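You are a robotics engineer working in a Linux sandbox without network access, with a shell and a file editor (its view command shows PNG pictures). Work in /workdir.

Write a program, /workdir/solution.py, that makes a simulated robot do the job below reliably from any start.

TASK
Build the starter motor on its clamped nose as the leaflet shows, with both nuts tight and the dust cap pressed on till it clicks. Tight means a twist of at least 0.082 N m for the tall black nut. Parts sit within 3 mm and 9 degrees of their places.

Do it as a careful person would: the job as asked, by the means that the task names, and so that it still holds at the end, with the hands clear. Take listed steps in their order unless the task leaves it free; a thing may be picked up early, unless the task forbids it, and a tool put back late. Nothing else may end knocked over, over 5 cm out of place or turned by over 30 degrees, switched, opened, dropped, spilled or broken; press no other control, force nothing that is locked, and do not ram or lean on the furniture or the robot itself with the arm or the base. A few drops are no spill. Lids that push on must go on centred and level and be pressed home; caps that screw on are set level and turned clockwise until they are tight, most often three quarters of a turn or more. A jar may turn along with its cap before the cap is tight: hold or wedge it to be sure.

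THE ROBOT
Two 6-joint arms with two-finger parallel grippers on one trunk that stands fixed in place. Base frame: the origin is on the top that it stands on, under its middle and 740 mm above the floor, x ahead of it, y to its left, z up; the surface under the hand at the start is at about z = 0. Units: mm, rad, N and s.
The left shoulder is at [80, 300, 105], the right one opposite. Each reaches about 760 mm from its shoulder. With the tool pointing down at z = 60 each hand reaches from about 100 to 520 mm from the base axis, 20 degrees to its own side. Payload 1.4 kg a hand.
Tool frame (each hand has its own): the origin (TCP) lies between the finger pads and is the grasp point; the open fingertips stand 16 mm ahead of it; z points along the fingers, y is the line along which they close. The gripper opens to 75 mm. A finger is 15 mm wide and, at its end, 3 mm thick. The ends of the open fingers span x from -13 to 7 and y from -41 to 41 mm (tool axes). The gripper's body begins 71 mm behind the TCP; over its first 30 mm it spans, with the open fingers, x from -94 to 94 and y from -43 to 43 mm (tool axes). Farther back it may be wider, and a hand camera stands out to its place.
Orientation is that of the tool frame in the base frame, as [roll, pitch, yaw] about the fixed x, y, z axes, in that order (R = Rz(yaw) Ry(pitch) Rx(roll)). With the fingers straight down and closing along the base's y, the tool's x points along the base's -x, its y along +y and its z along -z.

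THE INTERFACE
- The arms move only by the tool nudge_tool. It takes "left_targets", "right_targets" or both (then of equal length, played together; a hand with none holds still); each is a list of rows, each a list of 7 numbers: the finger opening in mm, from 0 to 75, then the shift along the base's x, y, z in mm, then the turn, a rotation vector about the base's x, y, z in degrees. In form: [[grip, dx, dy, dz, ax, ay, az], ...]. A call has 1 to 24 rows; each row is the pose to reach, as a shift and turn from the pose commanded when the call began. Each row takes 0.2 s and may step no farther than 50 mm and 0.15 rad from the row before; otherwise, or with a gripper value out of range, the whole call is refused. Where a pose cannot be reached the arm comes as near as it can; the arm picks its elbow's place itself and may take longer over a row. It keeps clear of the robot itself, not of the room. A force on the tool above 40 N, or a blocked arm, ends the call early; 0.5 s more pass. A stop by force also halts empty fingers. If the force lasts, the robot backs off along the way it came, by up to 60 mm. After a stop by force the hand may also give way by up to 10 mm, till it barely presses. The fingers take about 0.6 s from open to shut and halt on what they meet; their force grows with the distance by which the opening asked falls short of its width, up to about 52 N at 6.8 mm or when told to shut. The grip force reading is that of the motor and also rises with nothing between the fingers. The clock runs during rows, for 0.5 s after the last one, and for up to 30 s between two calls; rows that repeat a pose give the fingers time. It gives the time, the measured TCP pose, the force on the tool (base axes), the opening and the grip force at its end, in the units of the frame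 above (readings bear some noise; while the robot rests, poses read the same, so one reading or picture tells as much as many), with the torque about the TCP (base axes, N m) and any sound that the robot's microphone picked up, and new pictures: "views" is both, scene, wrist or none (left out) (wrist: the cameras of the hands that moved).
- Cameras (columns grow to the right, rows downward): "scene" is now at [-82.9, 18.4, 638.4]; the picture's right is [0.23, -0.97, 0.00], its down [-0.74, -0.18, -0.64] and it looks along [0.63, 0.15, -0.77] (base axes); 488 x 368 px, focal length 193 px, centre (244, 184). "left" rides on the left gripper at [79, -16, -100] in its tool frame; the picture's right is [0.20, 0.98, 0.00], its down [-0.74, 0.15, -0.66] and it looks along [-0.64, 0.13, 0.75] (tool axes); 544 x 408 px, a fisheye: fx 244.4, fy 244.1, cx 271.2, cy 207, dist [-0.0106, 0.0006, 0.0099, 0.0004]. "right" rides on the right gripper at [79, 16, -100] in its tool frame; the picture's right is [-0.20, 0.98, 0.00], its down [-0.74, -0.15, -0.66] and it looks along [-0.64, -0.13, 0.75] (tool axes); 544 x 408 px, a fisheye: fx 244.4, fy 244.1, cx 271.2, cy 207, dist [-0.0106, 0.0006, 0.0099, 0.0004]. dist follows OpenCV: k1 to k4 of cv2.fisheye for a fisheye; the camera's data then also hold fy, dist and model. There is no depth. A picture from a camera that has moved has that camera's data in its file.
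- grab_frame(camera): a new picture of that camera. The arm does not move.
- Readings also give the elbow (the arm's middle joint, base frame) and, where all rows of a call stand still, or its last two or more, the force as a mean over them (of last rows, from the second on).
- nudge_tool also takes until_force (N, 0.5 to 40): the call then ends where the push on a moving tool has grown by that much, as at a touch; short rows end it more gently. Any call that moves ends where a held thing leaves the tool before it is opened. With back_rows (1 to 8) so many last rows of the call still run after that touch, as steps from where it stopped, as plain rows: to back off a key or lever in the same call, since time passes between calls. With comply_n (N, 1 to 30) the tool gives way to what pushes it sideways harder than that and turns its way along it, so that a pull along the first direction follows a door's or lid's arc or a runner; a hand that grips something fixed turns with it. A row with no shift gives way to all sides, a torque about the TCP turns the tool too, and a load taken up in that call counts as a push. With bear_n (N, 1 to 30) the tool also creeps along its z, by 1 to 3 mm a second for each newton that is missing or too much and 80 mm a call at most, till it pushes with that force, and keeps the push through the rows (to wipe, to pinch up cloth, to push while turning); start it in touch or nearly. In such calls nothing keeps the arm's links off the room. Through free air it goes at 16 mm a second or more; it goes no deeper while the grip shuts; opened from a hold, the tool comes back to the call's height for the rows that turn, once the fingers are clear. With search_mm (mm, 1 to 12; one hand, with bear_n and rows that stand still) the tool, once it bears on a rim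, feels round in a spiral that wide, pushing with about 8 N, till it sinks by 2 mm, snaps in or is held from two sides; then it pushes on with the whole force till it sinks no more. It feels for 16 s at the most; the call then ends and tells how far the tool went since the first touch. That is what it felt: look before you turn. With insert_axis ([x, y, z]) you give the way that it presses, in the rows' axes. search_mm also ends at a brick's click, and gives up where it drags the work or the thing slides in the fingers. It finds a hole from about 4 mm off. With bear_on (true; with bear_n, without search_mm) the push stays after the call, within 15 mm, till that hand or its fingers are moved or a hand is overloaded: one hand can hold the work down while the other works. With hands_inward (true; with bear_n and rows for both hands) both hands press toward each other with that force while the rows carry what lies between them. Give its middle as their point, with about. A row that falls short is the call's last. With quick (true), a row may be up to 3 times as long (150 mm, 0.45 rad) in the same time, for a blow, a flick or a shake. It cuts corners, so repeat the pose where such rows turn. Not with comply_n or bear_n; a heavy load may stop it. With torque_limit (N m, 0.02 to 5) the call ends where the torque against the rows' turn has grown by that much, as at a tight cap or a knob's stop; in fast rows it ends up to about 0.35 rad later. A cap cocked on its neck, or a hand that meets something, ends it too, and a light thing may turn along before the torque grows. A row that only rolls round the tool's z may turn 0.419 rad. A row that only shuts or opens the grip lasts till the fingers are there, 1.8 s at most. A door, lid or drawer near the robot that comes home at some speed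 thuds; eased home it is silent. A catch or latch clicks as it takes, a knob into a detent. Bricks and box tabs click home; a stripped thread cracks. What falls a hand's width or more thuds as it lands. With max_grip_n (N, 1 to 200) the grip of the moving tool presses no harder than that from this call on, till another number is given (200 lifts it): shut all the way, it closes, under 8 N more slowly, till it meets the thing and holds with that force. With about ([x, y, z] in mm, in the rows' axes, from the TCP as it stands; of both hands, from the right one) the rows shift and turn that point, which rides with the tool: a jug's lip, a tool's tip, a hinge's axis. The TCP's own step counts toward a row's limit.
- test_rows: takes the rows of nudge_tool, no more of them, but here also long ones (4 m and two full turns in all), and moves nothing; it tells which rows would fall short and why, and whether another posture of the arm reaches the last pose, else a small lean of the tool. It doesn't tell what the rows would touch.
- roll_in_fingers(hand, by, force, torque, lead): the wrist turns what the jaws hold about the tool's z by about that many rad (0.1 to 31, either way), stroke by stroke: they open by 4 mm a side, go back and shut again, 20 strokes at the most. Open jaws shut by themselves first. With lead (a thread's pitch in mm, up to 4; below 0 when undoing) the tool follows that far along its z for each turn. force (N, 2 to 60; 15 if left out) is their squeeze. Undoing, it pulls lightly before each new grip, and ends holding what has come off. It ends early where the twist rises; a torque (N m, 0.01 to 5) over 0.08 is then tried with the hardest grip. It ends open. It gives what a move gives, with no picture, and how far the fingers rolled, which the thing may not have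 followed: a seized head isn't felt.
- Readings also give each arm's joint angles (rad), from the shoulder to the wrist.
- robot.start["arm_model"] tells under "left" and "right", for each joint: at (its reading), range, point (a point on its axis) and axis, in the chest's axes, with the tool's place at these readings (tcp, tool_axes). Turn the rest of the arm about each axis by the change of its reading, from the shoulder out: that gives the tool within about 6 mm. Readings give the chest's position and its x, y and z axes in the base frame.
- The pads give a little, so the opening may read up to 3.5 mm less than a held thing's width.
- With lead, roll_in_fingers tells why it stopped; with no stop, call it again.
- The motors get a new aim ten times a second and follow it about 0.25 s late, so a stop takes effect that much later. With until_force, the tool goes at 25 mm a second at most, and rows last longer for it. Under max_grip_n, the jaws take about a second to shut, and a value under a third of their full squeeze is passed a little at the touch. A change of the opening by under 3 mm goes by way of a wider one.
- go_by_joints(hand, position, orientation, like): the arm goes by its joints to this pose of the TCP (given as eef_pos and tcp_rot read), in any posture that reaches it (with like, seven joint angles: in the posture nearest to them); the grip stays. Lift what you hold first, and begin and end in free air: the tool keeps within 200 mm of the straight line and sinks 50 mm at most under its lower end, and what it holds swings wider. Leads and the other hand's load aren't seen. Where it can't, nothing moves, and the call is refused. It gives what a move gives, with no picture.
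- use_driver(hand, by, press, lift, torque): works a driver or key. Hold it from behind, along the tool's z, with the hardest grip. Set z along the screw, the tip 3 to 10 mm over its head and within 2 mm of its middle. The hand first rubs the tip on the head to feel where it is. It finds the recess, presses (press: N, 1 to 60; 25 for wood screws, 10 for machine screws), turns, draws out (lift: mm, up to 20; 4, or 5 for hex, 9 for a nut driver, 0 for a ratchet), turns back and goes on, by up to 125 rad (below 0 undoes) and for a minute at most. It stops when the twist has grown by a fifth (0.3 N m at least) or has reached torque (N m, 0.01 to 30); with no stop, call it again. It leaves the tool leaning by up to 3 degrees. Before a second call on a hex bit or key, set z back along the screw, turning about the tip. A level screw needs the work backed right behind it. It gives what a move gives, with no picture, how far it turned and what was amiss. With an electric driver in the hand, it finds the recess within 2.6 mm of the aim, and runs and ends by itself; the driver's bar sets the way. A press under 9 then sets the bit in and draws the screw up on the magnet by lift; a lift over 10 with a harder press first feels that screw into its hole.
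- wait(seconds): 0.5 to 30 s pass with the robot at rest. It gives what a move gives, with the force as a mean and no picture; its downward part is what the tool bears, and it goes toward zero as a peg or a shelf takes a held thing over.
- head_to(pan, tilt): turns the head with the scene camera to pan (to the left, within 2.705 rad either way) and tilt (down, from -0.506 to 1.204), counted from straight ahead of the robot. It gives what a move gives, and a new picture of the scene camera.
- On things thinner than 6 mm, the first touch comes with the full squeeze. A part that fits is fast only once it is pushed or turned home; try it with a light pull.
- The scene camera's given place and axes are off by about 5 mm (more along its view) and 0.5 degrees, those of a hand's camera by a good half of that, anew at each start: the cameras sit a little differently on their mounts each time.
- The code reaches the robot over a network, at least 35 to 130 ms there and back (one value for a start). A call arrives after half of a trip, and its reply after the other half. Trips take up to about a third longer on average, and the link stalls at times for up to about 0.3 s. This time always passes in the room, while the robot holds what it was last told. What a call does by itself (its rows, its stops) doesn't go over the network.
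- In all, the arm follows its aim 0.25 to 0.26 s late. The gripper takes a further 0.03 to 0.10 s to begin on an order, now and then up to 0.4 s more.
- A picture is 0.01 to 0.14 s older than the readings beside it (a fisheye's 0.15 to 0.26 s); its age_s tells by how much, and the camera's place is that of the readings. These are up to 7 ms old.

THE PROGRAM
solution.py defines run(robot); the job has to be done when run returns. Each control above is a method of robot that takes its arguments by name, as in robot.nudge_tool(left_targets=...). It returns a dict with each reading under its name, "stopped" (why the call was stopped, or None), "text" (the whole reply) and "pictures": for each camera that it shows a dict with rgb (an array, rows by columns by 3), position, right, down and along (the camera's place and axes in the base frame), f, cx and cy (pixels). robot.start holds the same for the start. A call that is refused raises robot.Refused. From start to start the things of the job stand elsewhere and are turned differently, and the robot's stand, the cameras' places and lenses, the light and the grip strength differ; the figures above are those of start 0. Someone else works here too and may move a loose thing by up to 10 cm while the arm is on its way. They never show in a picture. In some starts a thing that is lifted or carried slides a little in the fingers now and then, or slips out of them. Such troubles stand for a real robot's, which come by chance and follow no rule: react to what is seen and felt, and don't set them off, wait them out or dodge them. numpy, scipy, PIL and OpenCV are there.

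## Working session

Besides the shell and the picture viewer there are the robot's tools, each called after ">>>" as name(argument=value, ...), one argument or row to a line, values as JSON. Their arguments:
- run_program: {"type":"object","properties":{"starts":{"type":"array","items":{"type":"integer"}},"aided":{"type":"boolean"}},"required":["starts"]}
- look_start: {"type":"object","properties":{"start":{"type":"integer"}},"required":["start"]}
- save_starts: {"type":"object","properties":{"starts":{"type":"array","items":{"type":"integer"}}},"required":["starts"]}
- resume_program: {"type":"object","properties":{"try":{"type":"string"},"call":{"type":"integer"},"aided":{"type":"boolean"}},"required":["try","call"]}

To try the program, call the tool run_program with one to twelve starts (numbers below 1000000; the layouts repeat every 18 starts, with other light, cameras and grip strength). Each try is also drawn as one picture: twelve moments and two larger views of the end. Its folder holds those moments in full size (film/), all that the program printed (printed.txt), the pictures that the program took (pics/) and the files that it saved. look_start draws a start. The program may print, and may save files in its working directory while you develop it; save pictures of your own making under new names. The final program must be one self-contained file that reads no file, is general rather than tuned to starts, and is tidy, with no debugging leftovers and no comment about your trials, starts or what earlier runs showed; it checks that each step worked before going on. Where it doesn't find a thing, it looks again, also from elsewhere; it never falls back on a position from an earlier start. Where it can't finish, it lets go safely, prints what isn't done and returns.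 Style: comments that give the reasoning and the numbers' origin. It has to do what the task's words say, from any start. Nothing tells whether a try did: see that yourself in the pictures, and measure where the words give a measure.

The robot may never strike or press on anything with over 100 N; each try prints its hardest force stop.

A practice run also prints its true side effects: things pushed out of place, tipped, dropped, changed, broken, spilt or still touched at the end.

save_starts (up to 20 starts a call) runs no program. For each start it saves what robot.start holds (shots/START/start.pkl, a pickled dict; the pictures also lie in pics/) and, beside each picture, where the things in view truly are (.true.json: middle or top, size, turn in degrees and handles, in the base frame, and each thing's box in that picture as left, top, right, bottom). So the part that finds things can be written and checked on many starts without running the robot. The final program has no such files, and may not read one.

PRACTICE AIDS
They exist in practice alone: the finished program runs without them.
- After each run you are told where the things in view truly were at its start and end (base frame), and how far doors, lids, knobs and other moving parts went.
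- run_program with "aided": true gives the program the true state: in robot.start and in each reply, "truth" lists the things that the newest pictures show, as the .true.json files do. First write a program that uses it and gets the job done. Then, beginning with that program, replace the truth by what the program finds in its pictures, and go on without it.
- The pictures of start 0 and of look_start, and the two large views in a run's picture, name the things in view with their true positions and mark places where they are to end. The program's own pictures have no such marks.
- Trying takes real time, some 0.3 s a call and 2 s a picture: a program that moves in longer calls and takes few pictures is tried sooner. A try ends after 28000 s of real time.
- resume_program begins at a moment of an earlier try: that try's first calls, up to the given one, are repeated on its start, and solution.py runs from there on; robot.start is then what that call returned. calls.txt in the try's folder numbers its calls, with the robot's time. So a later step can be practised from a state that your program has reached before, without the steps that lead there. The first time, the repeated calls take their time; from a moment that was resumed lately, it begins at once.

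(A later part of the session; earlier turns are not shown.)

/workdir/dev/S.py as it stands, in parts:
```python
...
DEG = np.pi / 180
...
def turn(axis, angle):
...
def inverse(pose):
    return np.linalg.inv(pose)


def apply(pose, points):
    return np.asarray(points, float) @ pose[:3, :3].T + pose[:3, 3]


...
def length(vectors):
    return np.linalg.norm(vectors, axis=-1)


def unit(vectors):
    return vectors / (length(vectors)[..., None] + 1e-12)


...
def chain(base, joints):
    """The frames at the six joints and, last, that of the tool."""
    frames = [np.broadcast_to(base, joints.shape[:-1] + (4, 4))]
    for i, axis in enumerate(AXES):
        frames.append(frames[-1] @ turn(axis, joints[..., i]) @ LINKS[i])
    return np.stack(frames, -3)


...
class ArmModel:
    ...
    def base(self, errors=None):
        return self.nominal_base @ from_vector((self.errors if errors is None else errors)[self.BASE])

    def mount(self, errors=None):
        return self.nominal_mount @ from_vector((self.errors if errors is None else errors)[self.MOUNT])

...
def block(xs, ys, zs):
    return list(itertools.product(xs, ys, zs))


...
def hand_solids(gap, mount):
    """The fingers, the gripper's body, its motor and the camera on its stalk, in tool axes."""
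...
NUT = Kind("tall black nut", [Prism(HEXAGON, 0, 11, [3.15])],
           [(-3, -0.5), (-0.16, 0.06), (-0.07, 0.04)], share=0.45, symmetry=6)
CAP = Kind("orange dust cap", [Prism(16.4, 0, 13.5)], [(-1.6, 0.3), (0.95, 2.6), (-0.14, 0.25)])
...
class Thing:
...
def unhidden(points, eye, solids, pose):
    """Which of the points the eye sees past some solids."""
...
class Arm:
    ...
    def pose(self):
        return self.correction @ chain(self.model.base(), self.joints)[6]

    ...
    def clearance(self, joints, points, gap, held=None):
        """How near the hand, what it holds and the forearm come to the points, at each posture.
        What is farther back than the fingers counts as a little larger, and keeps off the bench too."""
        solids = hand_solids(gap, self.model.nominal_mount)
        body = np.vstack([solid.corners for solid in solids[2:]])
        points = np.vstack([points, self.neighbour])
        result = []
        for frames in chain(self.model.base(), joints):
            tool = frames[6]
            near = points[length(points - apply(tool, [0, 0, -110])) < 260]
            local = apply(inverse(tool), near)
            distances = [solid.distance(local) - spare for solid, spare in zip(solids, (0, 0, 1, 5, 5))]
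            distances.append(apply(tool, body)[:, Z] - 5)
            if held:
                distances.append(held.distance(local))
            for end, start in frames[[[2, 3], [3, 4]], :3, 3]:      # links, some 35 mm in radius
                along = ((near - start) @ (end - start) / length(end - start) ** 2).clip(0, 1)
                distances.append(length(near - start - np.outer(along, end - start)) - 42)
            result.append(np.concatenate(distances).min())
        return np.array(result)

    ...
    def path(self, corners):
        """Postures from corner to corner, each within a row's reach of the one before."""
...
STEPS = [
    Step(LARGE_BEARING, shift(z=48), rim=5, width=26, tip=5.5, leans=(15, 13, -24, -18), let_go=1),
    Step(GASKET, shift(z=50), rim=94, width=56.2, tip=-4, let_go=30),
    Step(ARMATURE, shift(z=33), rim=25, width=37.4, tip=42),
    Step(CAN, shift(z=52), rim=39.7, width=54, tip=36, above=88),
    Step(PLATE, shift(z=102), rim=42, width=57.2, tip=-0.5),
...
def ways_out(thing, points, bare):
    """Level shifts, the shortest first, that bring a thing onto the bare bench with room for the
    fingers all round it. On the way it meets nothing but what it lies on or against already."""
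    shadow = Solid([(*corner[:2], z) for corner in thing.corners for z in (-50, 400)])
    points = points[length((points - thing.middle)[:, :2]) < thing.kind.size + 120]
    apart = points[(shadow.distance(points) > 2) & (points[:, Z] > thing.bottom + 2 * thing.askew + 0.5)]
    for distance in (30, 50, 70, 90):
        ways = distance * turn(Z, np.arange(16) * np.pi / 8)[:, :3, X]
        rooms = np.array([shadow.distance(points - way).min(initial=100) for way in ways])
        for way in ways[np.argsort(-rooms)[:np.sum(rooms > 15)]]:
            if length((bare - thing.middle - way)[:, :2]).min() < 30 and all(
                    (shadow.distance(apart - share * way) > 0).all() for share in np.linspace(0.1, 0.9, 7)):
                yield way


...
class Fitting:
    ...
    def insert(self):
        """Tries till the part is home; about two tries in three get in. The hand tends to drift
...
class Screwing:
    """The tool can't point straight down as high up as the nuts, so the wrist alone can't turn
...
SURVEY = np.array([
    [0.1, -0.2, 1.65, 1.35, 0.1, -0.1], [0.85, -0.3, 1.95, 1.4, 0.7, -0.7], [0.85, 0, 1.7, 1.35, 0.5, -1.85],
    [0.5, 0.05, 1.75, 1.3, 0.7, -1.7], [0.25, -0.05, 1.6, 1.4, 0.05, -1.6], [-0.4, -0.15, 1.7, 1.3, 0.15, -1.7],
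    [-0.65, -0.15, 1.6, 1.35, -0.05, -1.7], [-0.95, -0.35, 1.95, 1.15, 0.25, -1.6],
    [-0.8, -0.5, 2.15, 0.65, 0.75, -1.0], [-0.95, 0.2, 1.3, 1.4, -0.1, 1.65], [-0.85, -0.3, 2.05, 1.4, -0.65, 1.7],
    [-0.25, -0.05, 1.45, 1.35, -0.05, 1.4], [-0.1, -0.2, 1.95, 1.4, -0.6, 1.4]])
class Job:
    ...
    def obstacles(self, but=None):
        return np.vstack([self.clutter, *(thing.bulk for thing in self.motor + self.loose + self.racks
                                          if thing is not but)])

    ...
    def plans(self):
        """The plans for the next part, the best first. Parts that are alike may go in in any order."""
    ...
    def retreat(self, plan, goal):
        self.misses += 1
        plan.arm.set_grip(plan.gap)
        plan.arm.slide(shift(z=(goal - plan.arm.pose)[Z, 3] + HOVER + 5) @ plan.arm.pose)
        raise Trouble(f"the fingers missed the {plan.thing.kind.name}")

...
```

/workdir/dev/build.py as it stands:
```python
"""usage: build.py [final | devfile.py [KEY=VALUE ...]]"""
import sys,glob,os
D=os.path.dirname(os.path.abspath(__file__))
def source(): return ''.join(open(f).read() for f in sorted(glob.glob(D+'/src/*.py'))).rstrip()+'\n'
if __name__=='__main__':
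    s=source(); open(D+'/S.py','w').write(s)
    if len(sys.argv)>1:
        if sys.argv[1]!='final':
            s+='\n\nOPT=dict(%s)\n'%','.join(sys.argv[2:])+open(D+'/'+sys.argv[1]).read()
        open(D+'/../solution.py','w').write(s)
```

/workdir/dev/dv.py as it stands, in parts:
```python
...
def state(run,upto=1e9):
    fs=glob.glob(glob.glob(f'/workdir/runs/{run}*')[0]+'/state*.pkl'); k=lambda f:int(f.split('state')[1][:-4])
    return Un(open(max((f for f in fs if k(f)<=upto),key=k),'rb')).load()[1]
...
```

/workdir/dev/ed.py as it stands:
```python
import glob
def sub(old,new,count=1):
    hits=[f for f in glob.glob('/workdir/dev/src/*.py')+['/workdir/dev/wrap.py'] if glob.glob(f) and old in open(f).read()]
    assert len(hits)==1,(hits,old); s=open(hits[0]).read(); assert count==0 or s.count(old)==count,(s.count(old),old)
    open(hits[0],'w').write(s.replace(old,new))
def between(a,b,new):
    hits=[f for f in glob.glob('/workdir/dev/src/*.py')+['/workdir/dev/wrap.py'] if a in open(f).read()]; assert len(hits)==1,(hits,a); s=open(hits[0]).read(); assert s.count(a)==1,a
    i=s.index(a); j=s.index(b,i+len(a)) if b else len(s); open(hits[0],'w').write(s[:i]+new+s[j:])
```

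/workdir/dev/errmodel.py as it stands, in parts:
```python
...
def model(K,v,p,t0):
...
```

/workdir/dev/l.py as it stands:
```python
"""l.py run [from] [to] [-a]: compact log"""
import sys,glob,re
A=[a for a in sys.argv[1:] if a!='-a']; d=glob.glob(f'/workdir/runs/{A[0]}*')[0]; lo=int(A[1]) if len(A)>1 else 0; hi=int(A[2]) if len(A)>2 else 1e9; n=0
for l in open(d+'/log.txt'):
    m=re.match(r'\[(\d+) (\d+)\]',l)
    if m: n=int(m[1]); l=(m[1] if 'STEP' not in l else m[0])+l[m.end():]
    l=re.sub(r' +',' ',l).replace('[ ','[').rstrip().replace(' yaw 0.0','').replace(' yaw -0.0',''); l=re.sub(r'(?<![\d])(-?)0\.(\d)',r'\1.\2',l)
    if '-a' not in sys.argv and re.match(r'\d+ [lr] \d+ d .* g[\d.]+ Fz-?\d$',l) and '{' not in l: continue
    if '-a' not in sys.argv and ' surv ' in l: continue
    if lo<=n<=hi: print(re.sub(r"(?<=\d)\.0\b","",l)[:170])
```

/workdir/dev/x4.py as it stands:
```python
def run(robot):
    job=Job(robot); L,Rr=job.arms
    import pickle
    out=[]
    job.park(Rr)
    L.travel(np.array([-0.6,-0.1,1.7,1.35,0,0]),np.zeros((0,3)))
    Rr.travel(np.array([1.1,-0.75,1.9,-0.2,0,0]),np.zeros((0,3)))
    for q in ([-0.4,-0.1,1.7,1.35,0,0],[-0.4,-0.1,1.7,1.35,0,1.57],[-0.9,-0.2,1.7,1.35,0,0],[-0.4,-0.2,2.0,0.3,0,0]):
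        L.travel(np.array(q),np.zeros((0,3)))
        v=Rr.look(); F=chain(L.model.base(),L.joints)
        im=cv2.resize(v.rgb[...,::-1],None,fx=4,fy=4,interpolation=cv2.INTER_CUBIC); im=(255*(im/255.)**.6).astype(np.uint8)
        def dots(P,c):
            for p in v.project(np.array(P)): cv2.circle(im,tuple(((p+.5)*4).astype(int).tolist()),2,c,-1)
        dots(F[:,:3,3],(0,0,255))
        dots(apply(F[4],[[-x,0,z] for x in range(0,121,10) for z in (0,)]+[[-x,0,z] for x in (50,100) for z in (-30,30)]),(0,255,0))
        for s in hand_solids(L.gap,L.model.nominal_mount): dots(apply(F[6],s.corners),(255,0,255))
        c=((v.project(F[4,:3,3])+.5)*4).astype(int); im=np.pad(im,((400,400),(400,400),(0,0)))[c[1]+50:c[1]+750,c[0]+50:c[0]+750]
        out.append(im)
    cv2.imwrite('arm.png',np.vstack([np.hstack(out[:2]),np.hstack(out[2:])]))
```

View /workdir/runs/048_start0/arm.png

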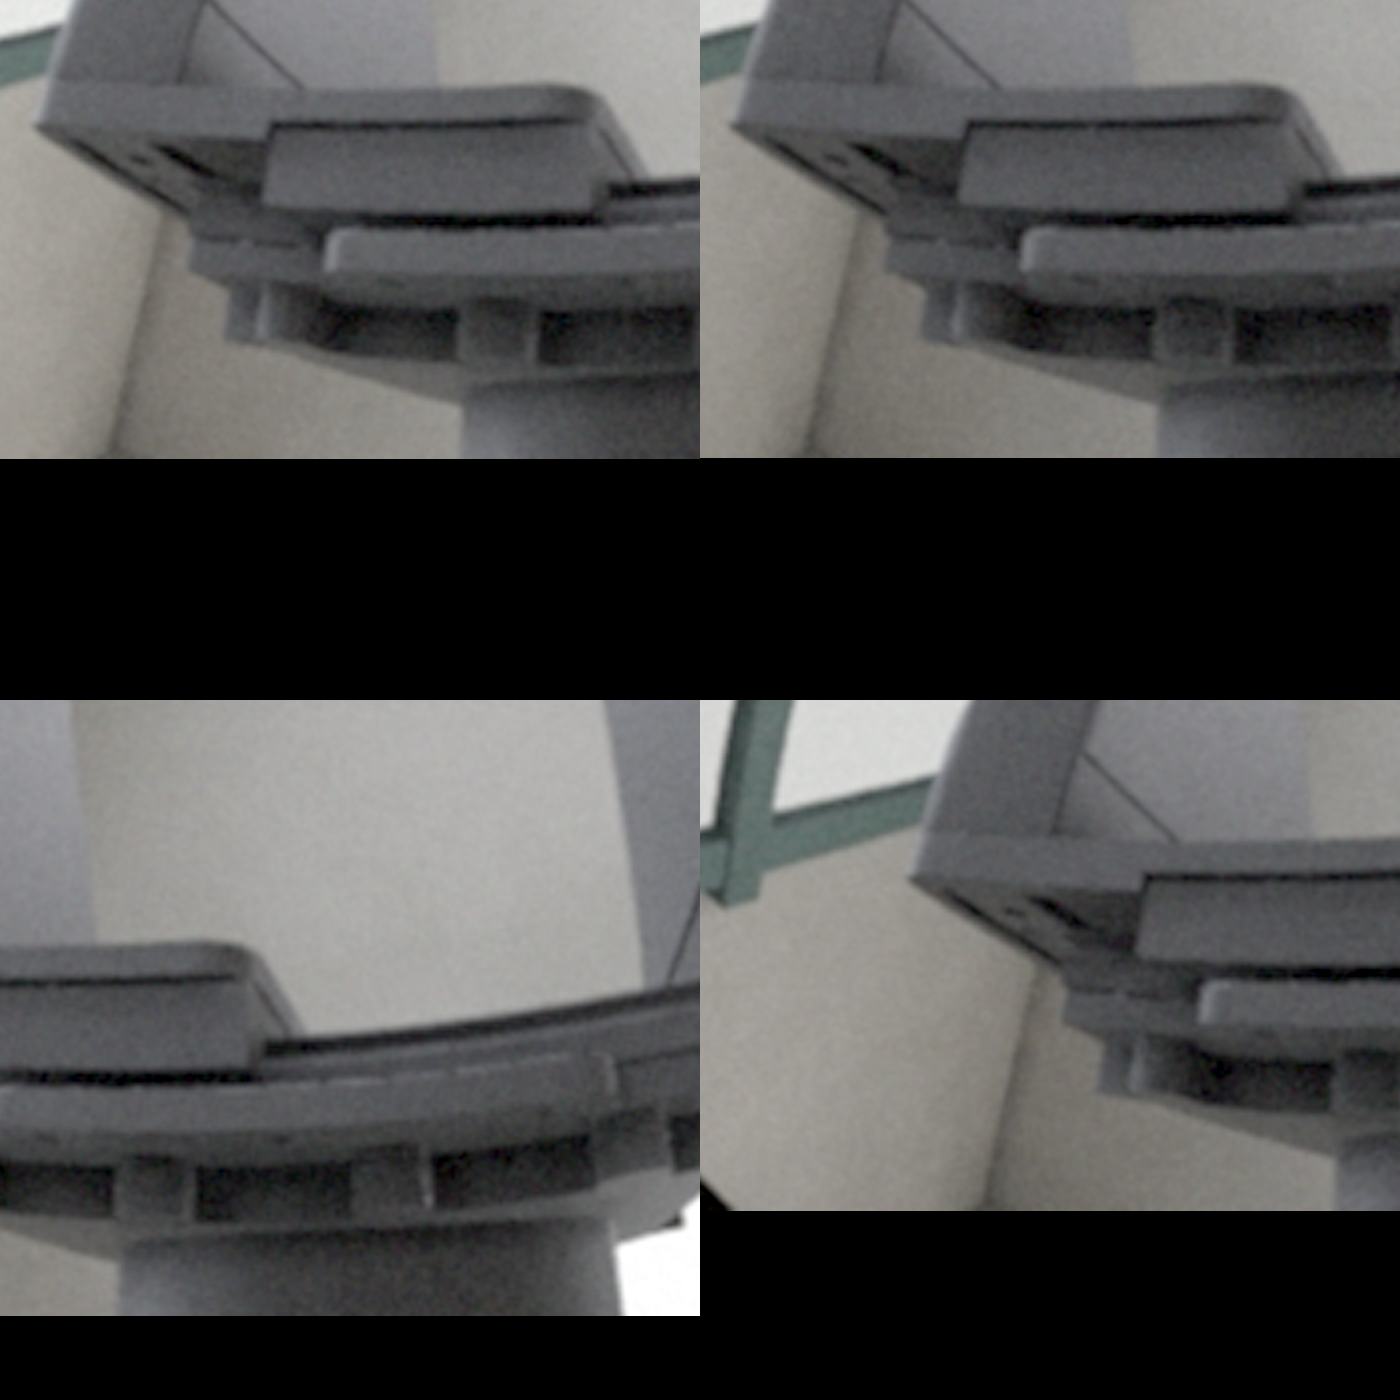

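```bash
cd /workdir/dev; sed -i 's/\[1.1,-0.75,1.9,-0.2,0,0\]/[0.2,-0.4,1.9,1.2,0.5,-1.4]/' x4.py
python - <<'EOF'
import sys; sys.path.insert(0,'.')
from dv import *
J=state('047_start192',100); L,R=J.arms
best=[]
rng=np.random.default_rng(0)
W=[chain(L.model.base(),np.array(q))[4] for q in ([-0.4,-0.1,1.7,1.35,0,0],[-0.9,-0.2,1.7,1.35,0,0])]
print([w[:3,3] for w in W])
H=hand_solids(75,R.model.nominal_mount)[:4]
for _ in range(20000):
    q=rng.uniform([-.2,-.7,1.2,-1,-1.2,-1.9],[.9,.2,2.2,1.4,1.2,1.9]); F=chain(R.model.base(),q); C=F[6]@R.model.mount()
    if F[6,2,3]<200 or C[2,3]<200 or C[2,3]>420 or C[1,3]>-110 or F[6,1,3]>-110 or F[6,0,3]>480: continue
    P=np.vstack([apply(w,block((-110,60),[0],(-100,60))) for w in W]); c=unit(apply(inverse(C),P))
    if c[:,2].min()<.72 or not unhidden(P,C[:3,3],H,F[6]).all(): continue
    best.append((length(C[:3,3]-(400,0,330)),q.round(2),C[:3,3]))
for b in sorted(best,key=lambda b:b[0])[:3]: print(b[0],b[1].tolist(),b[2])
EOF
```

```text
[array([290.4, 202.3, 349.9]), array([198.1, 122.0, 370.6])]
248.77474223660354 [0.13, -0.35, 1.65, 0.73, -1.18, -1.44] [ 371.2 -245.7  356.6]
271.43747521379464 [0.2, -0.62, 2.06, 0.54, -1.14, -0.96] [ 283.0 -235.4  262.4]
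278.5907416337863 [0.52, -0.68, 1.87, 0.47, -0.48, -1.42] [ 299.9 -248.6  406.0]
```

```bash
cd /workdir/dev; sed -i 's/\[0.2,-0.4,1.9,1.2,0.5,-1.4\]/[0.45,-0.35,1.65,0.73,-0.9,-1.44]/; s/c\[1\]+50:c\[1\]+750,c\[0\]+50:c\[0\]+750/c[1]+100:c[1]+700,c[0]+100:c[0]+700/; s/\[-0.9,-0.2,1.7,1.35,0,0\]/[-0.6,-0.2,1.7,1.35,0,0]/' x4.py; python build.py x4.py
```

```text
(no output)
```

>>> run_program(
  starts=[0],
  aided=true,
)

```text
start 0: the program ran to its end; ended at 22 s after 18 calls; force stops 0; side effects: none; picture: runs/049_start0/film.png
truly, at the start (base frame, mm): large black bearing middle [139.0, 47.0, 5.0], turned 107.0 degrees; green starter gasket middle [299.0, 285.0, 12.0], turned -53.0 degrees; starter armature middle [449.0, 260.0, 54.0], turned -116.0 degrees; black magnet can middle [179.0, 196.0, 25.0], turned -141.0 degrees; brown brush plate middle [285.0, 155.0, 5.0], turned -111.0 degrees; carbon brush middle [530.0, -155.0, 8.0], turned -92.0 degrees; carbon brush middle [506.0, -309.0, 8.0], turned -94.0 degrees; alloy end cover middle [383.0, -115.0, 14.0], turned 37.0 degrees; small blue bearing middle [459.0, -254.0, 5.0], turned 140.0 degrees; steel stud washer middle [258.0, -92.0, 15.0], turned -62.0 degrees; steel stud washer middle [278.0, -131.0, 15.0], turned -62.0 degrees; tall black nut middle [404.0, 111.0, 6.0], turned -113.0 degrees; tall black nut middle [594.0, -311.0, 6.0], turned -128.0 degrees; orange dust cap middle [303.0, -259.0, 7.0], turned -56.0 degrees; armature holder middle [378.0, 185.0, 16.0], turned -90.0 degrees; gasket rest middle [299.0, 285.0, 6.0], turned -53.0 degrees
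truly, at the end (base frame, mm): large black bearing middle [139.0, 47.0, 5.0], turned 107.0 degrees; green starter gasket middle [299.0, 285.0, 12.0], turned -53.0 degrees; starter armature middle [449.0, 260.0, 54.0], turned -116.0 degrees; black magnet can middle [179.0, 196.0, 25.0], turned -141.0 degrees; brown brush plate middle [285.0, 155.0, 5.0], turned -111.0 degrees; carbon brush middle [530.0, -155.0, 8.0], turned -92.0 degrees; carbon brush middle [201.0, 100.0, 8.0], turned -52.0 degrees; alloy end cover middle [383.0, -115.0, 14.0], turned 37.0 degrees; tall black nut middle [404.0, 111.0, 6.0], turned -113.0 degrees; orange dust cap middle [303.0, -259.0, 7.0], turned -56.0 degrees; armature holder middle [378.0, 185.0, 16.0], turned -90.0 degrees; starter leaflet middle [595.0, 100.0, 133.0], turned -89.0 degrees; gasket rest middle [299.0, 285.0, 6.0], turned -53.0 degrees; pegged washer holder middle [258.0, -92.0, 9.0], turned -62.0 degrees
```

View /workdir/runs/049_start0/arm.png

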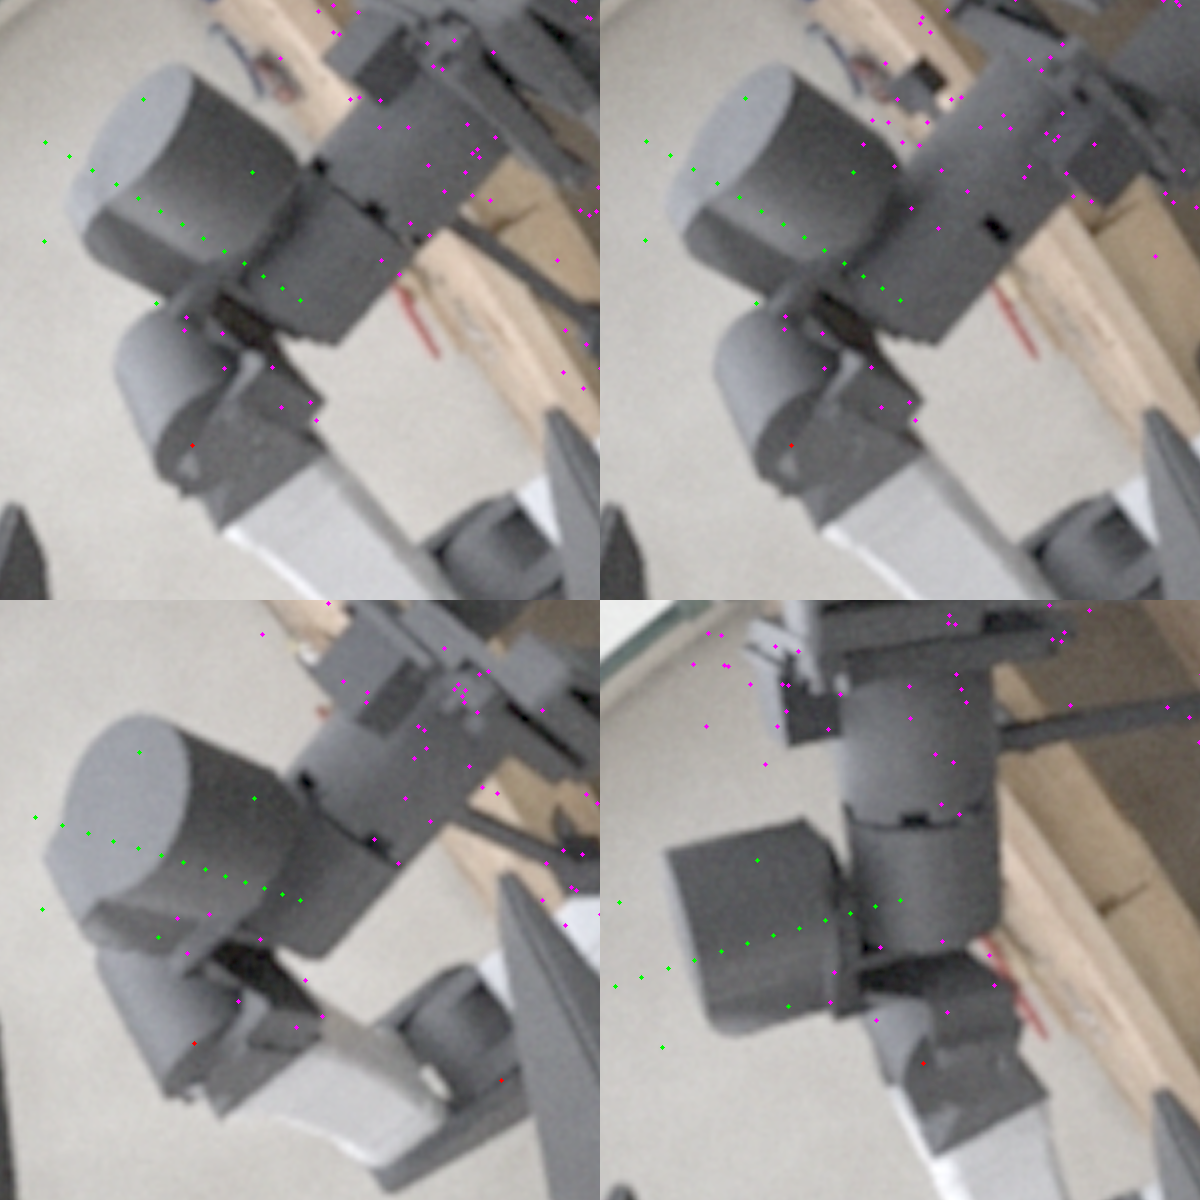

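```bash
cd /workdir/dev; for f in p.py t10.py t11.py t12.py t13.py t14.py t16.py; do echo "== $f"; head -c 1500 $f; done
```

```text
== p.py
"""p.py run:call ... : centre crops of raw pics taken at these calls"""
import sys,glob,cv2,numpy as np,os
ims=[]
for a in sys.argv[1:]:
    r,n=a.split(':'); d=glob.glob(f'/workdir/runs/{r}*')[0]; calls=[int(l.split()[0]) for l in open(d+'/calls.txt') if 'grab_frame' in l]
    fs=sorted(glob.glob(d+'/pics/*.png'),key=lambda f:int(os.path.basename(f).split('_')[0])); fs=fs[len(fs)-len(calls):]
    for k in n.split(','):
        im=cv2.imread(fs[calls.index(int(k))]); h=int(os.environ.get('H',50)); o=cv2.resize(im[180-int(h*.8):180+int(h*.8),272-h:272+h],(300,240),interpolation=cv2.INTER_CUBIC); cv2.putText(o,r[-2:]+':'+k,(2,12),0,.42,(0,255,255),1); ims.append(o)
ims+=[0*ims[0]]*(-len(ims)%4); cv2.imwrite('/workdir/tmp/a.png',np.vstack([np.hstack(ims[i:i+4]) for i in range(0,len(ims),4)]))
== t10.py
from dv import *
import sys,collections
P=collections.defaultdict(list)
def ld(d,n): return Un(open(f'{d}/dbg/{n:04d}.pkl','rb')).load()
for d in sorted(sum((glob.glob('/workdir/runs/'+a+'*') for a in sys.argv[1:]),[])):
    first=None
    for l in open(d+'/log.txt'):
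        if 'STEP' in l: first=None; pk=0
        m=re.match(r'\[(\d+) \d+\]\s+(peck|sink|SEAT ok|line_up)',l)
        if not m: continue
        n=int(m[1])
        if m[2]=='line_up' and first is None: hov=n
        if m[2]=='peck': first=first or n; lastp=n
        if m[2]=='sink': last=n
        if m[2]=='SEAT ok' and first:
            a=ld(d,first); row=[]
            for k in (hov,lastp,last):
                b=ld(d,k); tool=b['pose']@inverse(b['model'].mount()); H=turn(Z,yaw_of(tool)+np.pi)[:3,:3]
                row+=list(((tool@a['held'].pose-b['motor'][0].pose@b['step'].seat)[:3,3])@H)
            P[a['step'].kind.name].append(row+[lastp-first,a['side']=='left'])
for k,r in P.items():
    r=np.array(r); print('%-15s'%k[-14:],len(r),'hover',r[:,:2].mean(0),'peck',r[:,3:5].mean(0),r[:,3:5].std(0),'sink',r[:,6:9].mean(0),r[:,6:9].std(0))
for k in ('steel stud washer','red thrust washer','tall black nut'):
    r=np.array(P[k]); print(k,' '.join('%.1f%s'%(x[3],'*'*int(x[9]>2)) for x in r[np.argsort(r[:,3])]))
== t11.py
from dv import *
import sys,collections
P=[]
def ld(d,n): return Un(open(f'{d}/dbg/{n:04d}.pkl','rb')).load()
for d in sorted(sum((glob.glob('/workdir/runs/'+a+'*') for a in sys.argv[1:]),[])):
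    first=None
    for l in open(d+'/log.txt'):
        if 'STEP' in l: first=None; lo=None
        m=re.match(r'\[(\d+) \d+\]\s+(peck|sink|SEAT ok|load|plan|like)',l)
        if not m: continue
        n=int(m[1])
        if m[2]=='plan': lean=int(re.search(r'lean (\d+)',l)[1])
        if m[2]=='like': at,dl=[np.array(x.split(),float) for x in re.findall(r'\[(.*?)\]',l)[1:3]]; nl=n
        if m[2]=='load' and lo is None: lo=np.array(re.findall(r'\[(.*?)\]',l)[1].split(),float)
        if m[2]=='peck': first=first or n; lastp=n
        if m[2]=='sink': last=n
        if m[2]=='SEAT ok' and first:
            a=ld(d,first); b=ld(d,last); c=ld(d,nl); tool=b['pose']@inverse(b['model'].mount()); H=turn(Z,yaw_of(tool)+np.pi)[:3,:3]
            e=((tool@a['held'].pose-b['motor'][0].pose@b['step'].seat)[:3,3])@H; s=1 if a['side']=='left' else -1
            Hc=turn(Z,yaw_of(c['pose']@inverse(c['model'].mount()))+np.pi)[:3,:3]
            P.append((a['step'].kind.name,e[0],s,length(at[:2]-SHOULDER[:2]*(1,s)),lo[0],(dl@Hc)[0],lean,int(d.split('start')[1])))
pickle.dump(P,open('/workdir/tmp/P.pkl','wb'))
== t12.py
import pickle,numpy as np,glob,re
np.set_printoptions(suppress=True,linewidth=200,precision=2)
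P=pickle.load(open('/workdir/tmp/P.pkl','rb'))
for sel in (('washer',),('nut','small'),('large',)):
    Q=[p for p in P if any(s in p[0] for s in sel)]; K=sorted({p[0] for p in Q}); D=np.array([p[1:] for p in Q])
    A=np.c_[D[:,3],[[p[0]==k for k in K] for p in Q]]; c=np.linalg.lstsq(A,D[:,0],rcond=None)[0]; r=D[:,0]-A@c
    print(sel,c,'sd %.2f -> %.2f'%(D[:,0].std(),r.std()))
C=[];K=[];F=[]
for d in sorted(glob.glob('/workdir/runs/03[89]*')):
    seq=[];done=False
    for l in open(d+'/log.txt'):
        if 'STEP' in l: seq=[];done=False; name=l
        m=re.search(r' (peck|line_up) \S+ \[(.*?)\]',l)
        if m and not done:
            v=np.array(m[2].split(),float)
            if m[1]=='line_up':
                if len(seq)>=2: C.append(np.r_[seq[-1][:2],v[:2],len(seq)])
                if len(seq)==1: F.append(v[:2])
                seq.append(v)
            elif seq: K.append(np.r_[seq[-1][:2],v[:2]-seq[-1][:2],seq[-1][2]-v[2]>6.5]); done=True
C=np.array(C);K=np.array(K); print('first arrival',np.mean(F,0),np.std(F,0),len(F))
for k in (2,3):
  c=C[C[:,4]==k]
  for i in (0,1): p=np.polyfit(c[:,i],c[:,2+i],1); print(k,i,len(c),p,'sd before %.2f after %.2f'%(c[:,i].std(),c[:,2+i].std()))
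for ok in (1,0): k=K[K[:,4]==ok]; print(ok,len(k),'hover',k[:,:2].mean(0),k[:,:2].std(0),'drift',k[:,2:4].mean(0),k[:,2:4].std(0))
== t13.py
"""margins of find over saved surveys: t13.py half kinds..."""
from dv import *
import sys,collections
exec(open('over.py').read())
out=collections.defaultdict(list); S.CERTAIN=9
ds=[d for d in sorted(glob.glob('/workdir/runs/0[3-9]*')) if glob.glob(d+'/views??.pkl') and os.path.basename(d)>'035']
for d in ds[int(sys.argv[1])::2]:
    run=os.path.basename(d); n=min(int(f.split('views')[1][:-4]) for f in glob.glob(d+'/views*.pkl')); V=views(run,n); J=state(run,n)
    if run=='039_start129': J.loose.append(Thing(LARGE_BEARING,shift(491,-12,0)))
    for kind in dict.fromkeys(s.kind for s in STEPS):
        if sys.argv[2:] and not any(a in kind.name for a in sys.argv[2:]): continue
        true=[t for t in J.loose if t.kind is kind]; big=[t for t in J.loose if t.kind.size>kind.size]
        known=J.motor+[t for t in J.racks if t.kind is HOLDER or any(length((t.pose-b.pose)[:2,3])<1 for b in big)]+big; M=[]; LK=S.likeness
        def lk(t,vs,o): s=LK(t,vs,o); M.append((t.middle,t.lying,s,paint_share(t,vs,o))); return s
        S.likeness=lk; r=find(kind,len(true),V,known); S.likeness=LK
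        for t in true:
            m=[(s,i,p) for i,(c,l,s,p) in enumerate(M) if length(c-t.middle)<5 and l==t.lying] or [(0,99,0)]
            out[kind.name].append((*max(m),max([s for c,l,s,p in M if all(length((c-u.middle)[:2])>1.3*kind.size for u in true)]+[0]),any(length(x.middle-t.middle)<5 and x.lying==t.lying for x in r),int(run.split('start')[1])))
pickle.dump(dict(out),open(f'/workdir/tmp== t14.py
import pickle,numpy as np
A,B=[pickle.load(open(f'/workdir/tmp/F{i}.pkl','rb')) for i in (0,1)]; f=lambda a:(100*a).round().astype(int).tolist()
for k in A:
    r=np.array(A[k]+B[k]); print('%-14s'%k[-14:],'merit',f(np.sort(r[:,0])[:4]),'rank',np.sort(r[:,1])[-3:].astype(int).tolist(),'paint',f(np.sort(r[:,2])[:4]),'false',f(np.unique(r[:,3])[-3:]),'wrong',r[r[:,4]==0,5].astype(int).tolist())
== t16.py
from dv import *
import time
ims=[]
for run,n in (('041_start174',148),('046_start192',223),('046_start192',311),('046_start197',304),('046_start180',235),('046_start185',283)):
    n=max(k for k in (int(f.split('views')[1][:-4]) for f in glob.glob(f'/workdir/runs/{run}/views*.pkl')) if k<=n)
    J=state(run,n-1); J.misses=0; J.racks=state(run,100).racks; J.loose=[t for t in J.loose if t.kind is not GASKET]; V=views(run,n); t0=time.time()
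    t=find(GASKET,1,V,J.motor+J.racks+J.loose,list(J.clutter),True)[0]; o=J.neighbours(t); C=clear_views(Thing(t.kind,shift(z=12)@t.pose),V,o); a=t.middle,score([t],C,o); prop_up(t,V,o)
    print(run,n,a[0],'%.2f'%a[1],'->',t.middle,'%.2f tilt %.0f'%(score([t],C,o),tilt_of(t.pose)/DEG),'%.0fs'%(time.time()-t0)); J.note([t]); J.permitted=lambda p:True; t0=time.time(); P=J.plans()
    for p in P[:1]: print('    %.1f'%p.cost,p.arm.side,p.pick[:3,3],p.place[:3,3],p.sweep,'%.0fs'%(time.time()-t0))
    ims.append(crop(C[0],t.middle,70,330,[t],second=[Thing(PEG,shift(*apply(q,[0,0,16]))) for q in (P[0].pick,P[0].place)] if P and P[0].sweep else ()))
cv2.imwrite('/workdir/tmp/a.png',grid(ims,3))
```

```bash
cd /workdir/dev; export OMP_NUM_THREADS=1; cat > e1.py <<'EOF'
from ed import *
sub('''            for end, start in frames[[[2, 3], [3, 4]], :3, 3]:      # links, some 35 mm in radius
''','''            # The links are some 35 mm in radius; the last is a motor that stands out 85 mm from the wrist.
            spine = np.vstack([frames[2:5, :3, 3], apply(frames[4], [-66, 0, 0])])
            distances.append(spine[:, Z] - 45)
            for start, end in zip(spine, spine[1:]):
''')
EOF
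python e1.py; python build.py
cat > t18.py <<'EOF'
"""plans all steps offline for each layout"""
from dv import *
import sys,time
seen={}
for d in sorted(glob.glob('/workdir/runs/0[34]*'))[::-1]:
    run=os.path.basename(d); k=int(run.split('start')[1])%18
    ns=sorted(int(f.split('state')[1][:-4]) for f in glob.glob(d+'/state*.pkl'))
    if run>'035' and len(ns)>1 and ns[0]==0: seen.setdefault(k,(run,ns[1]))
for k in sorted(seen)[int(sys.argv[1])::2]:
    J=state(*seen[k]); J.misses=0; J.permitted=lambda p:True; out=[]; t0=time.time()
    sv=[a.clearance(a.path(list(SURVEY*a.mirror)),J.obstacles(),75).min() for a in J.arms]
    while J.to_do:
        if J.to_do[0].kind is CAP:
            for nut in (t for t in J.motor if t.kind is NUT):
                step=min((s for s in STEPS if s.kind is NUT),key=lambda s:length((J.motor[0].pose@s.seat-nut.pose)[:2,3]))
                out.append('sw%.0f'%max(Screwing(a,step,nut,l,J.motor,J.obstacles(nut)).swing/DEG for l in (32,25,40) for a in J.arms))
        try: P=J.plans()
        except Exception as e: out.append('ERR '+repr(e)[:30]); break
        if not P: out.append('NONE '+J.to_do[0].kind.name); break
        p=P[0]; out.append('%.1f%s'%(p.cost,'R'*bool(p.stopover)+'S'*bool(p.sweep))); J.loose.remove(p.thing)
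        if p.sweep: break
        if p.stopover: J.loose.append(p.stopover)
        else: J.motor.append(Thing(p.step.kind,J.motor[0].pose@p.step.seat)); J.to_do.remove(p.step)
    print(k,seen[k][0][-3:],'surv %.0f %.0f |'%tuple(sv),*out,flush=True)
EOF
(python t18.py 0 > /workdir/tmp/o0 2>&1 & python t18.py 1 > /workdir/tmp/o1 2>&1; wait); sort -n /workdir/tmp/o0 /workdir/tmp/o1 | cut -c1-200
```

```text
0 180 surv 51 52 | 0.9 0.6 0.6 0.3 0.3 1.4 1.6 2.3 2.8R 1.8 0.3 0.3 0.1 0.3 0.4 0.5 0.5 sw60 sw60 0.2
1 181 surv 23 16 | 0.8 1.2 0.4 0.3 0.1 1.4 1.4 2.1 2.3 0.2 0.4 0.1 0.2 0.4 0.4 0.7 sw60 sw60 0.2
2 164 surv 38 42 | 1.5R 0.9 0.8 0.5 0.5 1.5 1.4 1.7 2.2 2.7 0.4 0.3 0.5 0.3 0.5 0.6 0.6 sw60 sw60 0.4
3 183 surv 48 51 | 2.1R 0.8 0.7 0.4 0.2 0.2 1.4 1.4 1.9 2.2 0.4 0.3 0.3 0.3 0.5 0.8 0.8 sw60 sw60 0.2
4 184 surv 48 58 | 0.9 0.8 0.4 0.2 0.4 1.4 1.5 1.9 2.0 0.3 0.4 0.1 0.4 0.6 0.4 0.5 sw60 sw60 0.2
5 185 surv 48 56 | 0.9 0.8 0.4 0.3 0.3 1.4 1.5 1.8 1.9 0.3 0.3 0.2 0.3 0.4 0.4 0.4 sw60 sw60 0.2
6 186 surv 47 53 | 0.9 0.8 0.4 0.2 0.3 1.5 2.0 2.8R 1.5 3.3R 1.9 0.2 0.2 0.1 0.2 0.5 0.4 0.8 sw60 sw60 0.2
7 187 surv 47 62 | 0.8 0.7 0.6 0.1 1.1 1.4 2.0 2.7R 1.9 5.2R 2.1 0.3 0.4 1.1 0.4 0.6 0.4 0.6 sw60 sw60 0.6
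8 134 surv 35 57 | 1.0 0.8 0.6 0.5 0.9 1.5 1.7 2.1 4.3R 2.0 0.4 0.9 0.1 0.3 0.4 0.4 0.4 sw60 sw60 0.3
9 135 surv 49 58 | 0.8 0.5 5.1R 0.5 0.2 4.0R 0.4 1.4 1.4 1.9 3.1R 2.0 0.4 0.2 0.1 0.5 0.6 0.4 0.4 sw60 sw60 0.3
10 190 surv 52 55 | 2.9 0.5 0.4 0.2 0.3 1.5 1.5 1.9 2.4R 1.8 0.5 0.9 0.3 0.4 0.6 0.4 0.5 sw60 sw60 0.3
11 173 surv 47 59 | 1.0 0.6 0.4 0.2 0.3 1.4 1.6 2.0 2.3 0.3 0.3 0.1 0.4 0.6 0.4 1.1 sw60 sw60 0.2
12 192 surv 34 63 | 1.1 0.9 0.5 0.2 2.1 1.7 2.2 2.9 3.0R 1.8 0.5 0.8 0.3 0.5 0.5 0.4 0.6 sw60 sw60 0.2
13 175 surv 49 51 | 0.8 0.8 0.4 0.2 1.1 1.4 1.5 1.9 2.3 0.3 0.6 0.8 0.4 0.6 0.4 0.4 sw60 sw60 0.2
14 140 surv 37 53 | 1.6R 0.8 0.9 0.4 0.2 0.8 1.6 1.6 2.6 3.0R 1.8 0.4 0.2 0.1 0.3 0.3 0.4 0.4 sw60 sw60 0.2
15 195 surv 50 55 | 0.9 0.6 0.9 0.2 0.6 1.6 1.8 2.0 4.4R 1.9 0.5 0.3 0.1 0.4 0.4 0.4 0.4 sw60 sw60 0.2
16 196 surv 46 56 | 0.8 0.8 0.6 0.2 0.2 1.4 1.7 2.3 2.8R 1.9 0.3 0.2 0.1 0.3 0.4 0.4 0.7 sw60 sw60 0.2
17 197 surv 34 20 | 0.8 0.7 0.8 0.6 1.2 1.4 2.7R 1.5 3.3R 1.8 3.4 0.4 0.3 0.4 0.4 0.5 0.4 0.4 sw60 sw60 0.2
```

```bash
cd /workdir/dev; export OMP_NUM_THREADS=1; cat > e1.py <<'EOF'
from ed import *
sub('''    """Level shifts, the shortest first, that bring a thing onto the bare bench with room for the
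    fingers all round it. On the way it meets nothing but what it lies on or against already."""''',
'''    """Level shifts that bring a thing onto the bare bench, first those that leave ample room for the
    fingers all round it. On the way it meets nothing but what it lies on or against already."""''')
sub('''    for distance in (30, 50, 70, 90):
        ways = distance * turn(Z, np.arange(16) * np.pi / 8)[:, :3, X]''','''    for wanted, distance in itertools.product((15, 7), range(30, 100, 15)):
        ways = distance * turn(Z, np.arange(24) * 15 * DEG)[:, :3, X]''')
sub('np.sum(rooms > 15)','np.sum(rooms > wanted)')
sub('''        self.misses += 1
''','''        self.misses += 1
        if plan.thing.askew:        # it may have slid into another tilt, so it will be looked for anew
            self.loose.remove(plan.thing)
''')
EOF
python e1.py; python build.py; python l.py 047_start196 100 200 | grep -v BARRED | cut -c1-150 | head -50; python l.py 041_start174 100 150 -a | grep -v BARRED | cut -c1-150 | head -30
```

```text
125 find large black bearing 7 [333 -91 5]
130 plan 0 left cost .9 lean 13
135 like [335.5 -92 5] [2.2 -.8 .0] 0 L60 s60 p64
141 load [-.2 .5 .1] [.0 .0 -.0] s55
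144 line_up m2.1/55 [-3.7 -4.2 20.5]
146 line_up m.5/54 [-.7 -.6 8.9]
148 peck m.4/53 [-.0 .2 1.6]
150 sink m.2/53 [-.0 .2 1.7]
153 g m.5/49
153 SEAT ok s42
[153 192] STEP 1 green starter gasket cpu 52
155 plan 1 left cost .8 lean 25
161 like [260.1 250.4 12] [.2 -1.3 .0] 0 L50 s50 p93
167 load [-1.8 .4 -.4] [-.3 -.3 -.5] s66
169 DROP [291.1 232.6 183.1]
170 l 2 d [.0 .0 .0] 0 g64 Fz-0 heard:thud
171 PRINT Trying again: test drop
[171 214] STEP 1 green starter gasket cpu 55
193 find green starter gasket 7 [290 246 1]
193 prop [290.6 245.8 9] 19
195 plan 1 left cost 1.7 lean 18
199 like [290.3 245.4 9] [-.3 -.3 .0] 0 L56 s56 p98
100 l 12 d [158.6 -53.9 34] 15 g24 Fz1
101 line_up m1.5/50 [2.3 -1 19.8]
102 l 4 d [.8 2.2 -10.5] 1 g24 Fz1
103 line_up m.4/52 [-.5 -.4 9]
104 l 4 d [.4 -.1 -8] 1 g24 Fz3
105 peck m.3/51 [-1.1 .0 1.7]
106 l 3 d [-.4 .7 .4] 1 g24 Fz0
107 sink m.1/51 [-.5 .1 1.2]
108 l 2 d [.0 .0 .0] 0 g30 Fz2
109 l 4 d [.1 .6 15.2] 0 g30 Fz-0
110 g m.3/46
110 SEAT ok s38
[110 139] STEP 1 green starter gasket cpu 68
112 plan 1 left cost .9 lean 25
114 l 6 d [.1 .8 95.6] 0 g30 Fz-3
115 l 2 d [.0 .0 .0] 0 g68.2 Fz-0
118 l 30 d [-69.5 215.2 -126.6] 173 g68.2 Fz2
119 like [275.3 356.7 12] [-.6 -.0 .0] 0 L55 s55 p98
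120 l 4 d [-.6 1.9 -21.2] 0 g68.2 Fz1
121 l 3 d [-.0 .0 -10] 0 g68.2 Fz1
122 l 2 d [.0 .0 .0] 0 g54.2 Fz3
123 l 5 d [-.2 .0 30.3] 0 g54.2 Fz-2
124 load [-.4 -.4 -.4] [-.0 -.1 -.5] s68
126 l 32 d [68.4 -217.2 117.6] 173 g46.1 Fz2 stopped in row 9 (left hand): the held thing left the tool; the commanded pose is now the measured one he
126 PRINT Trying again: stopped in row 9 (left hand): the held thing left the tool
[126 160] STEP 1 green starter gasket cpu 71
128 l 13 d [-7.6 -31.6 25.2] 77 g46.1 Fz-1
131 l 14 d [-31.6 44.2 .5] 82 g46.1 Fz-1
134 l 9 d [117.7 -27.4 -11.5] 47 g46.1 Fz-1
137 l 8 d [-28.1 2.6 -.0] 42 g46.1 Fz-2
```

```bash
cd /workdir/dev; python build.py wrap.py views=1 stop=2 "drop=('gasket',)" rows=3 most=10
```

```text
(no output)
```

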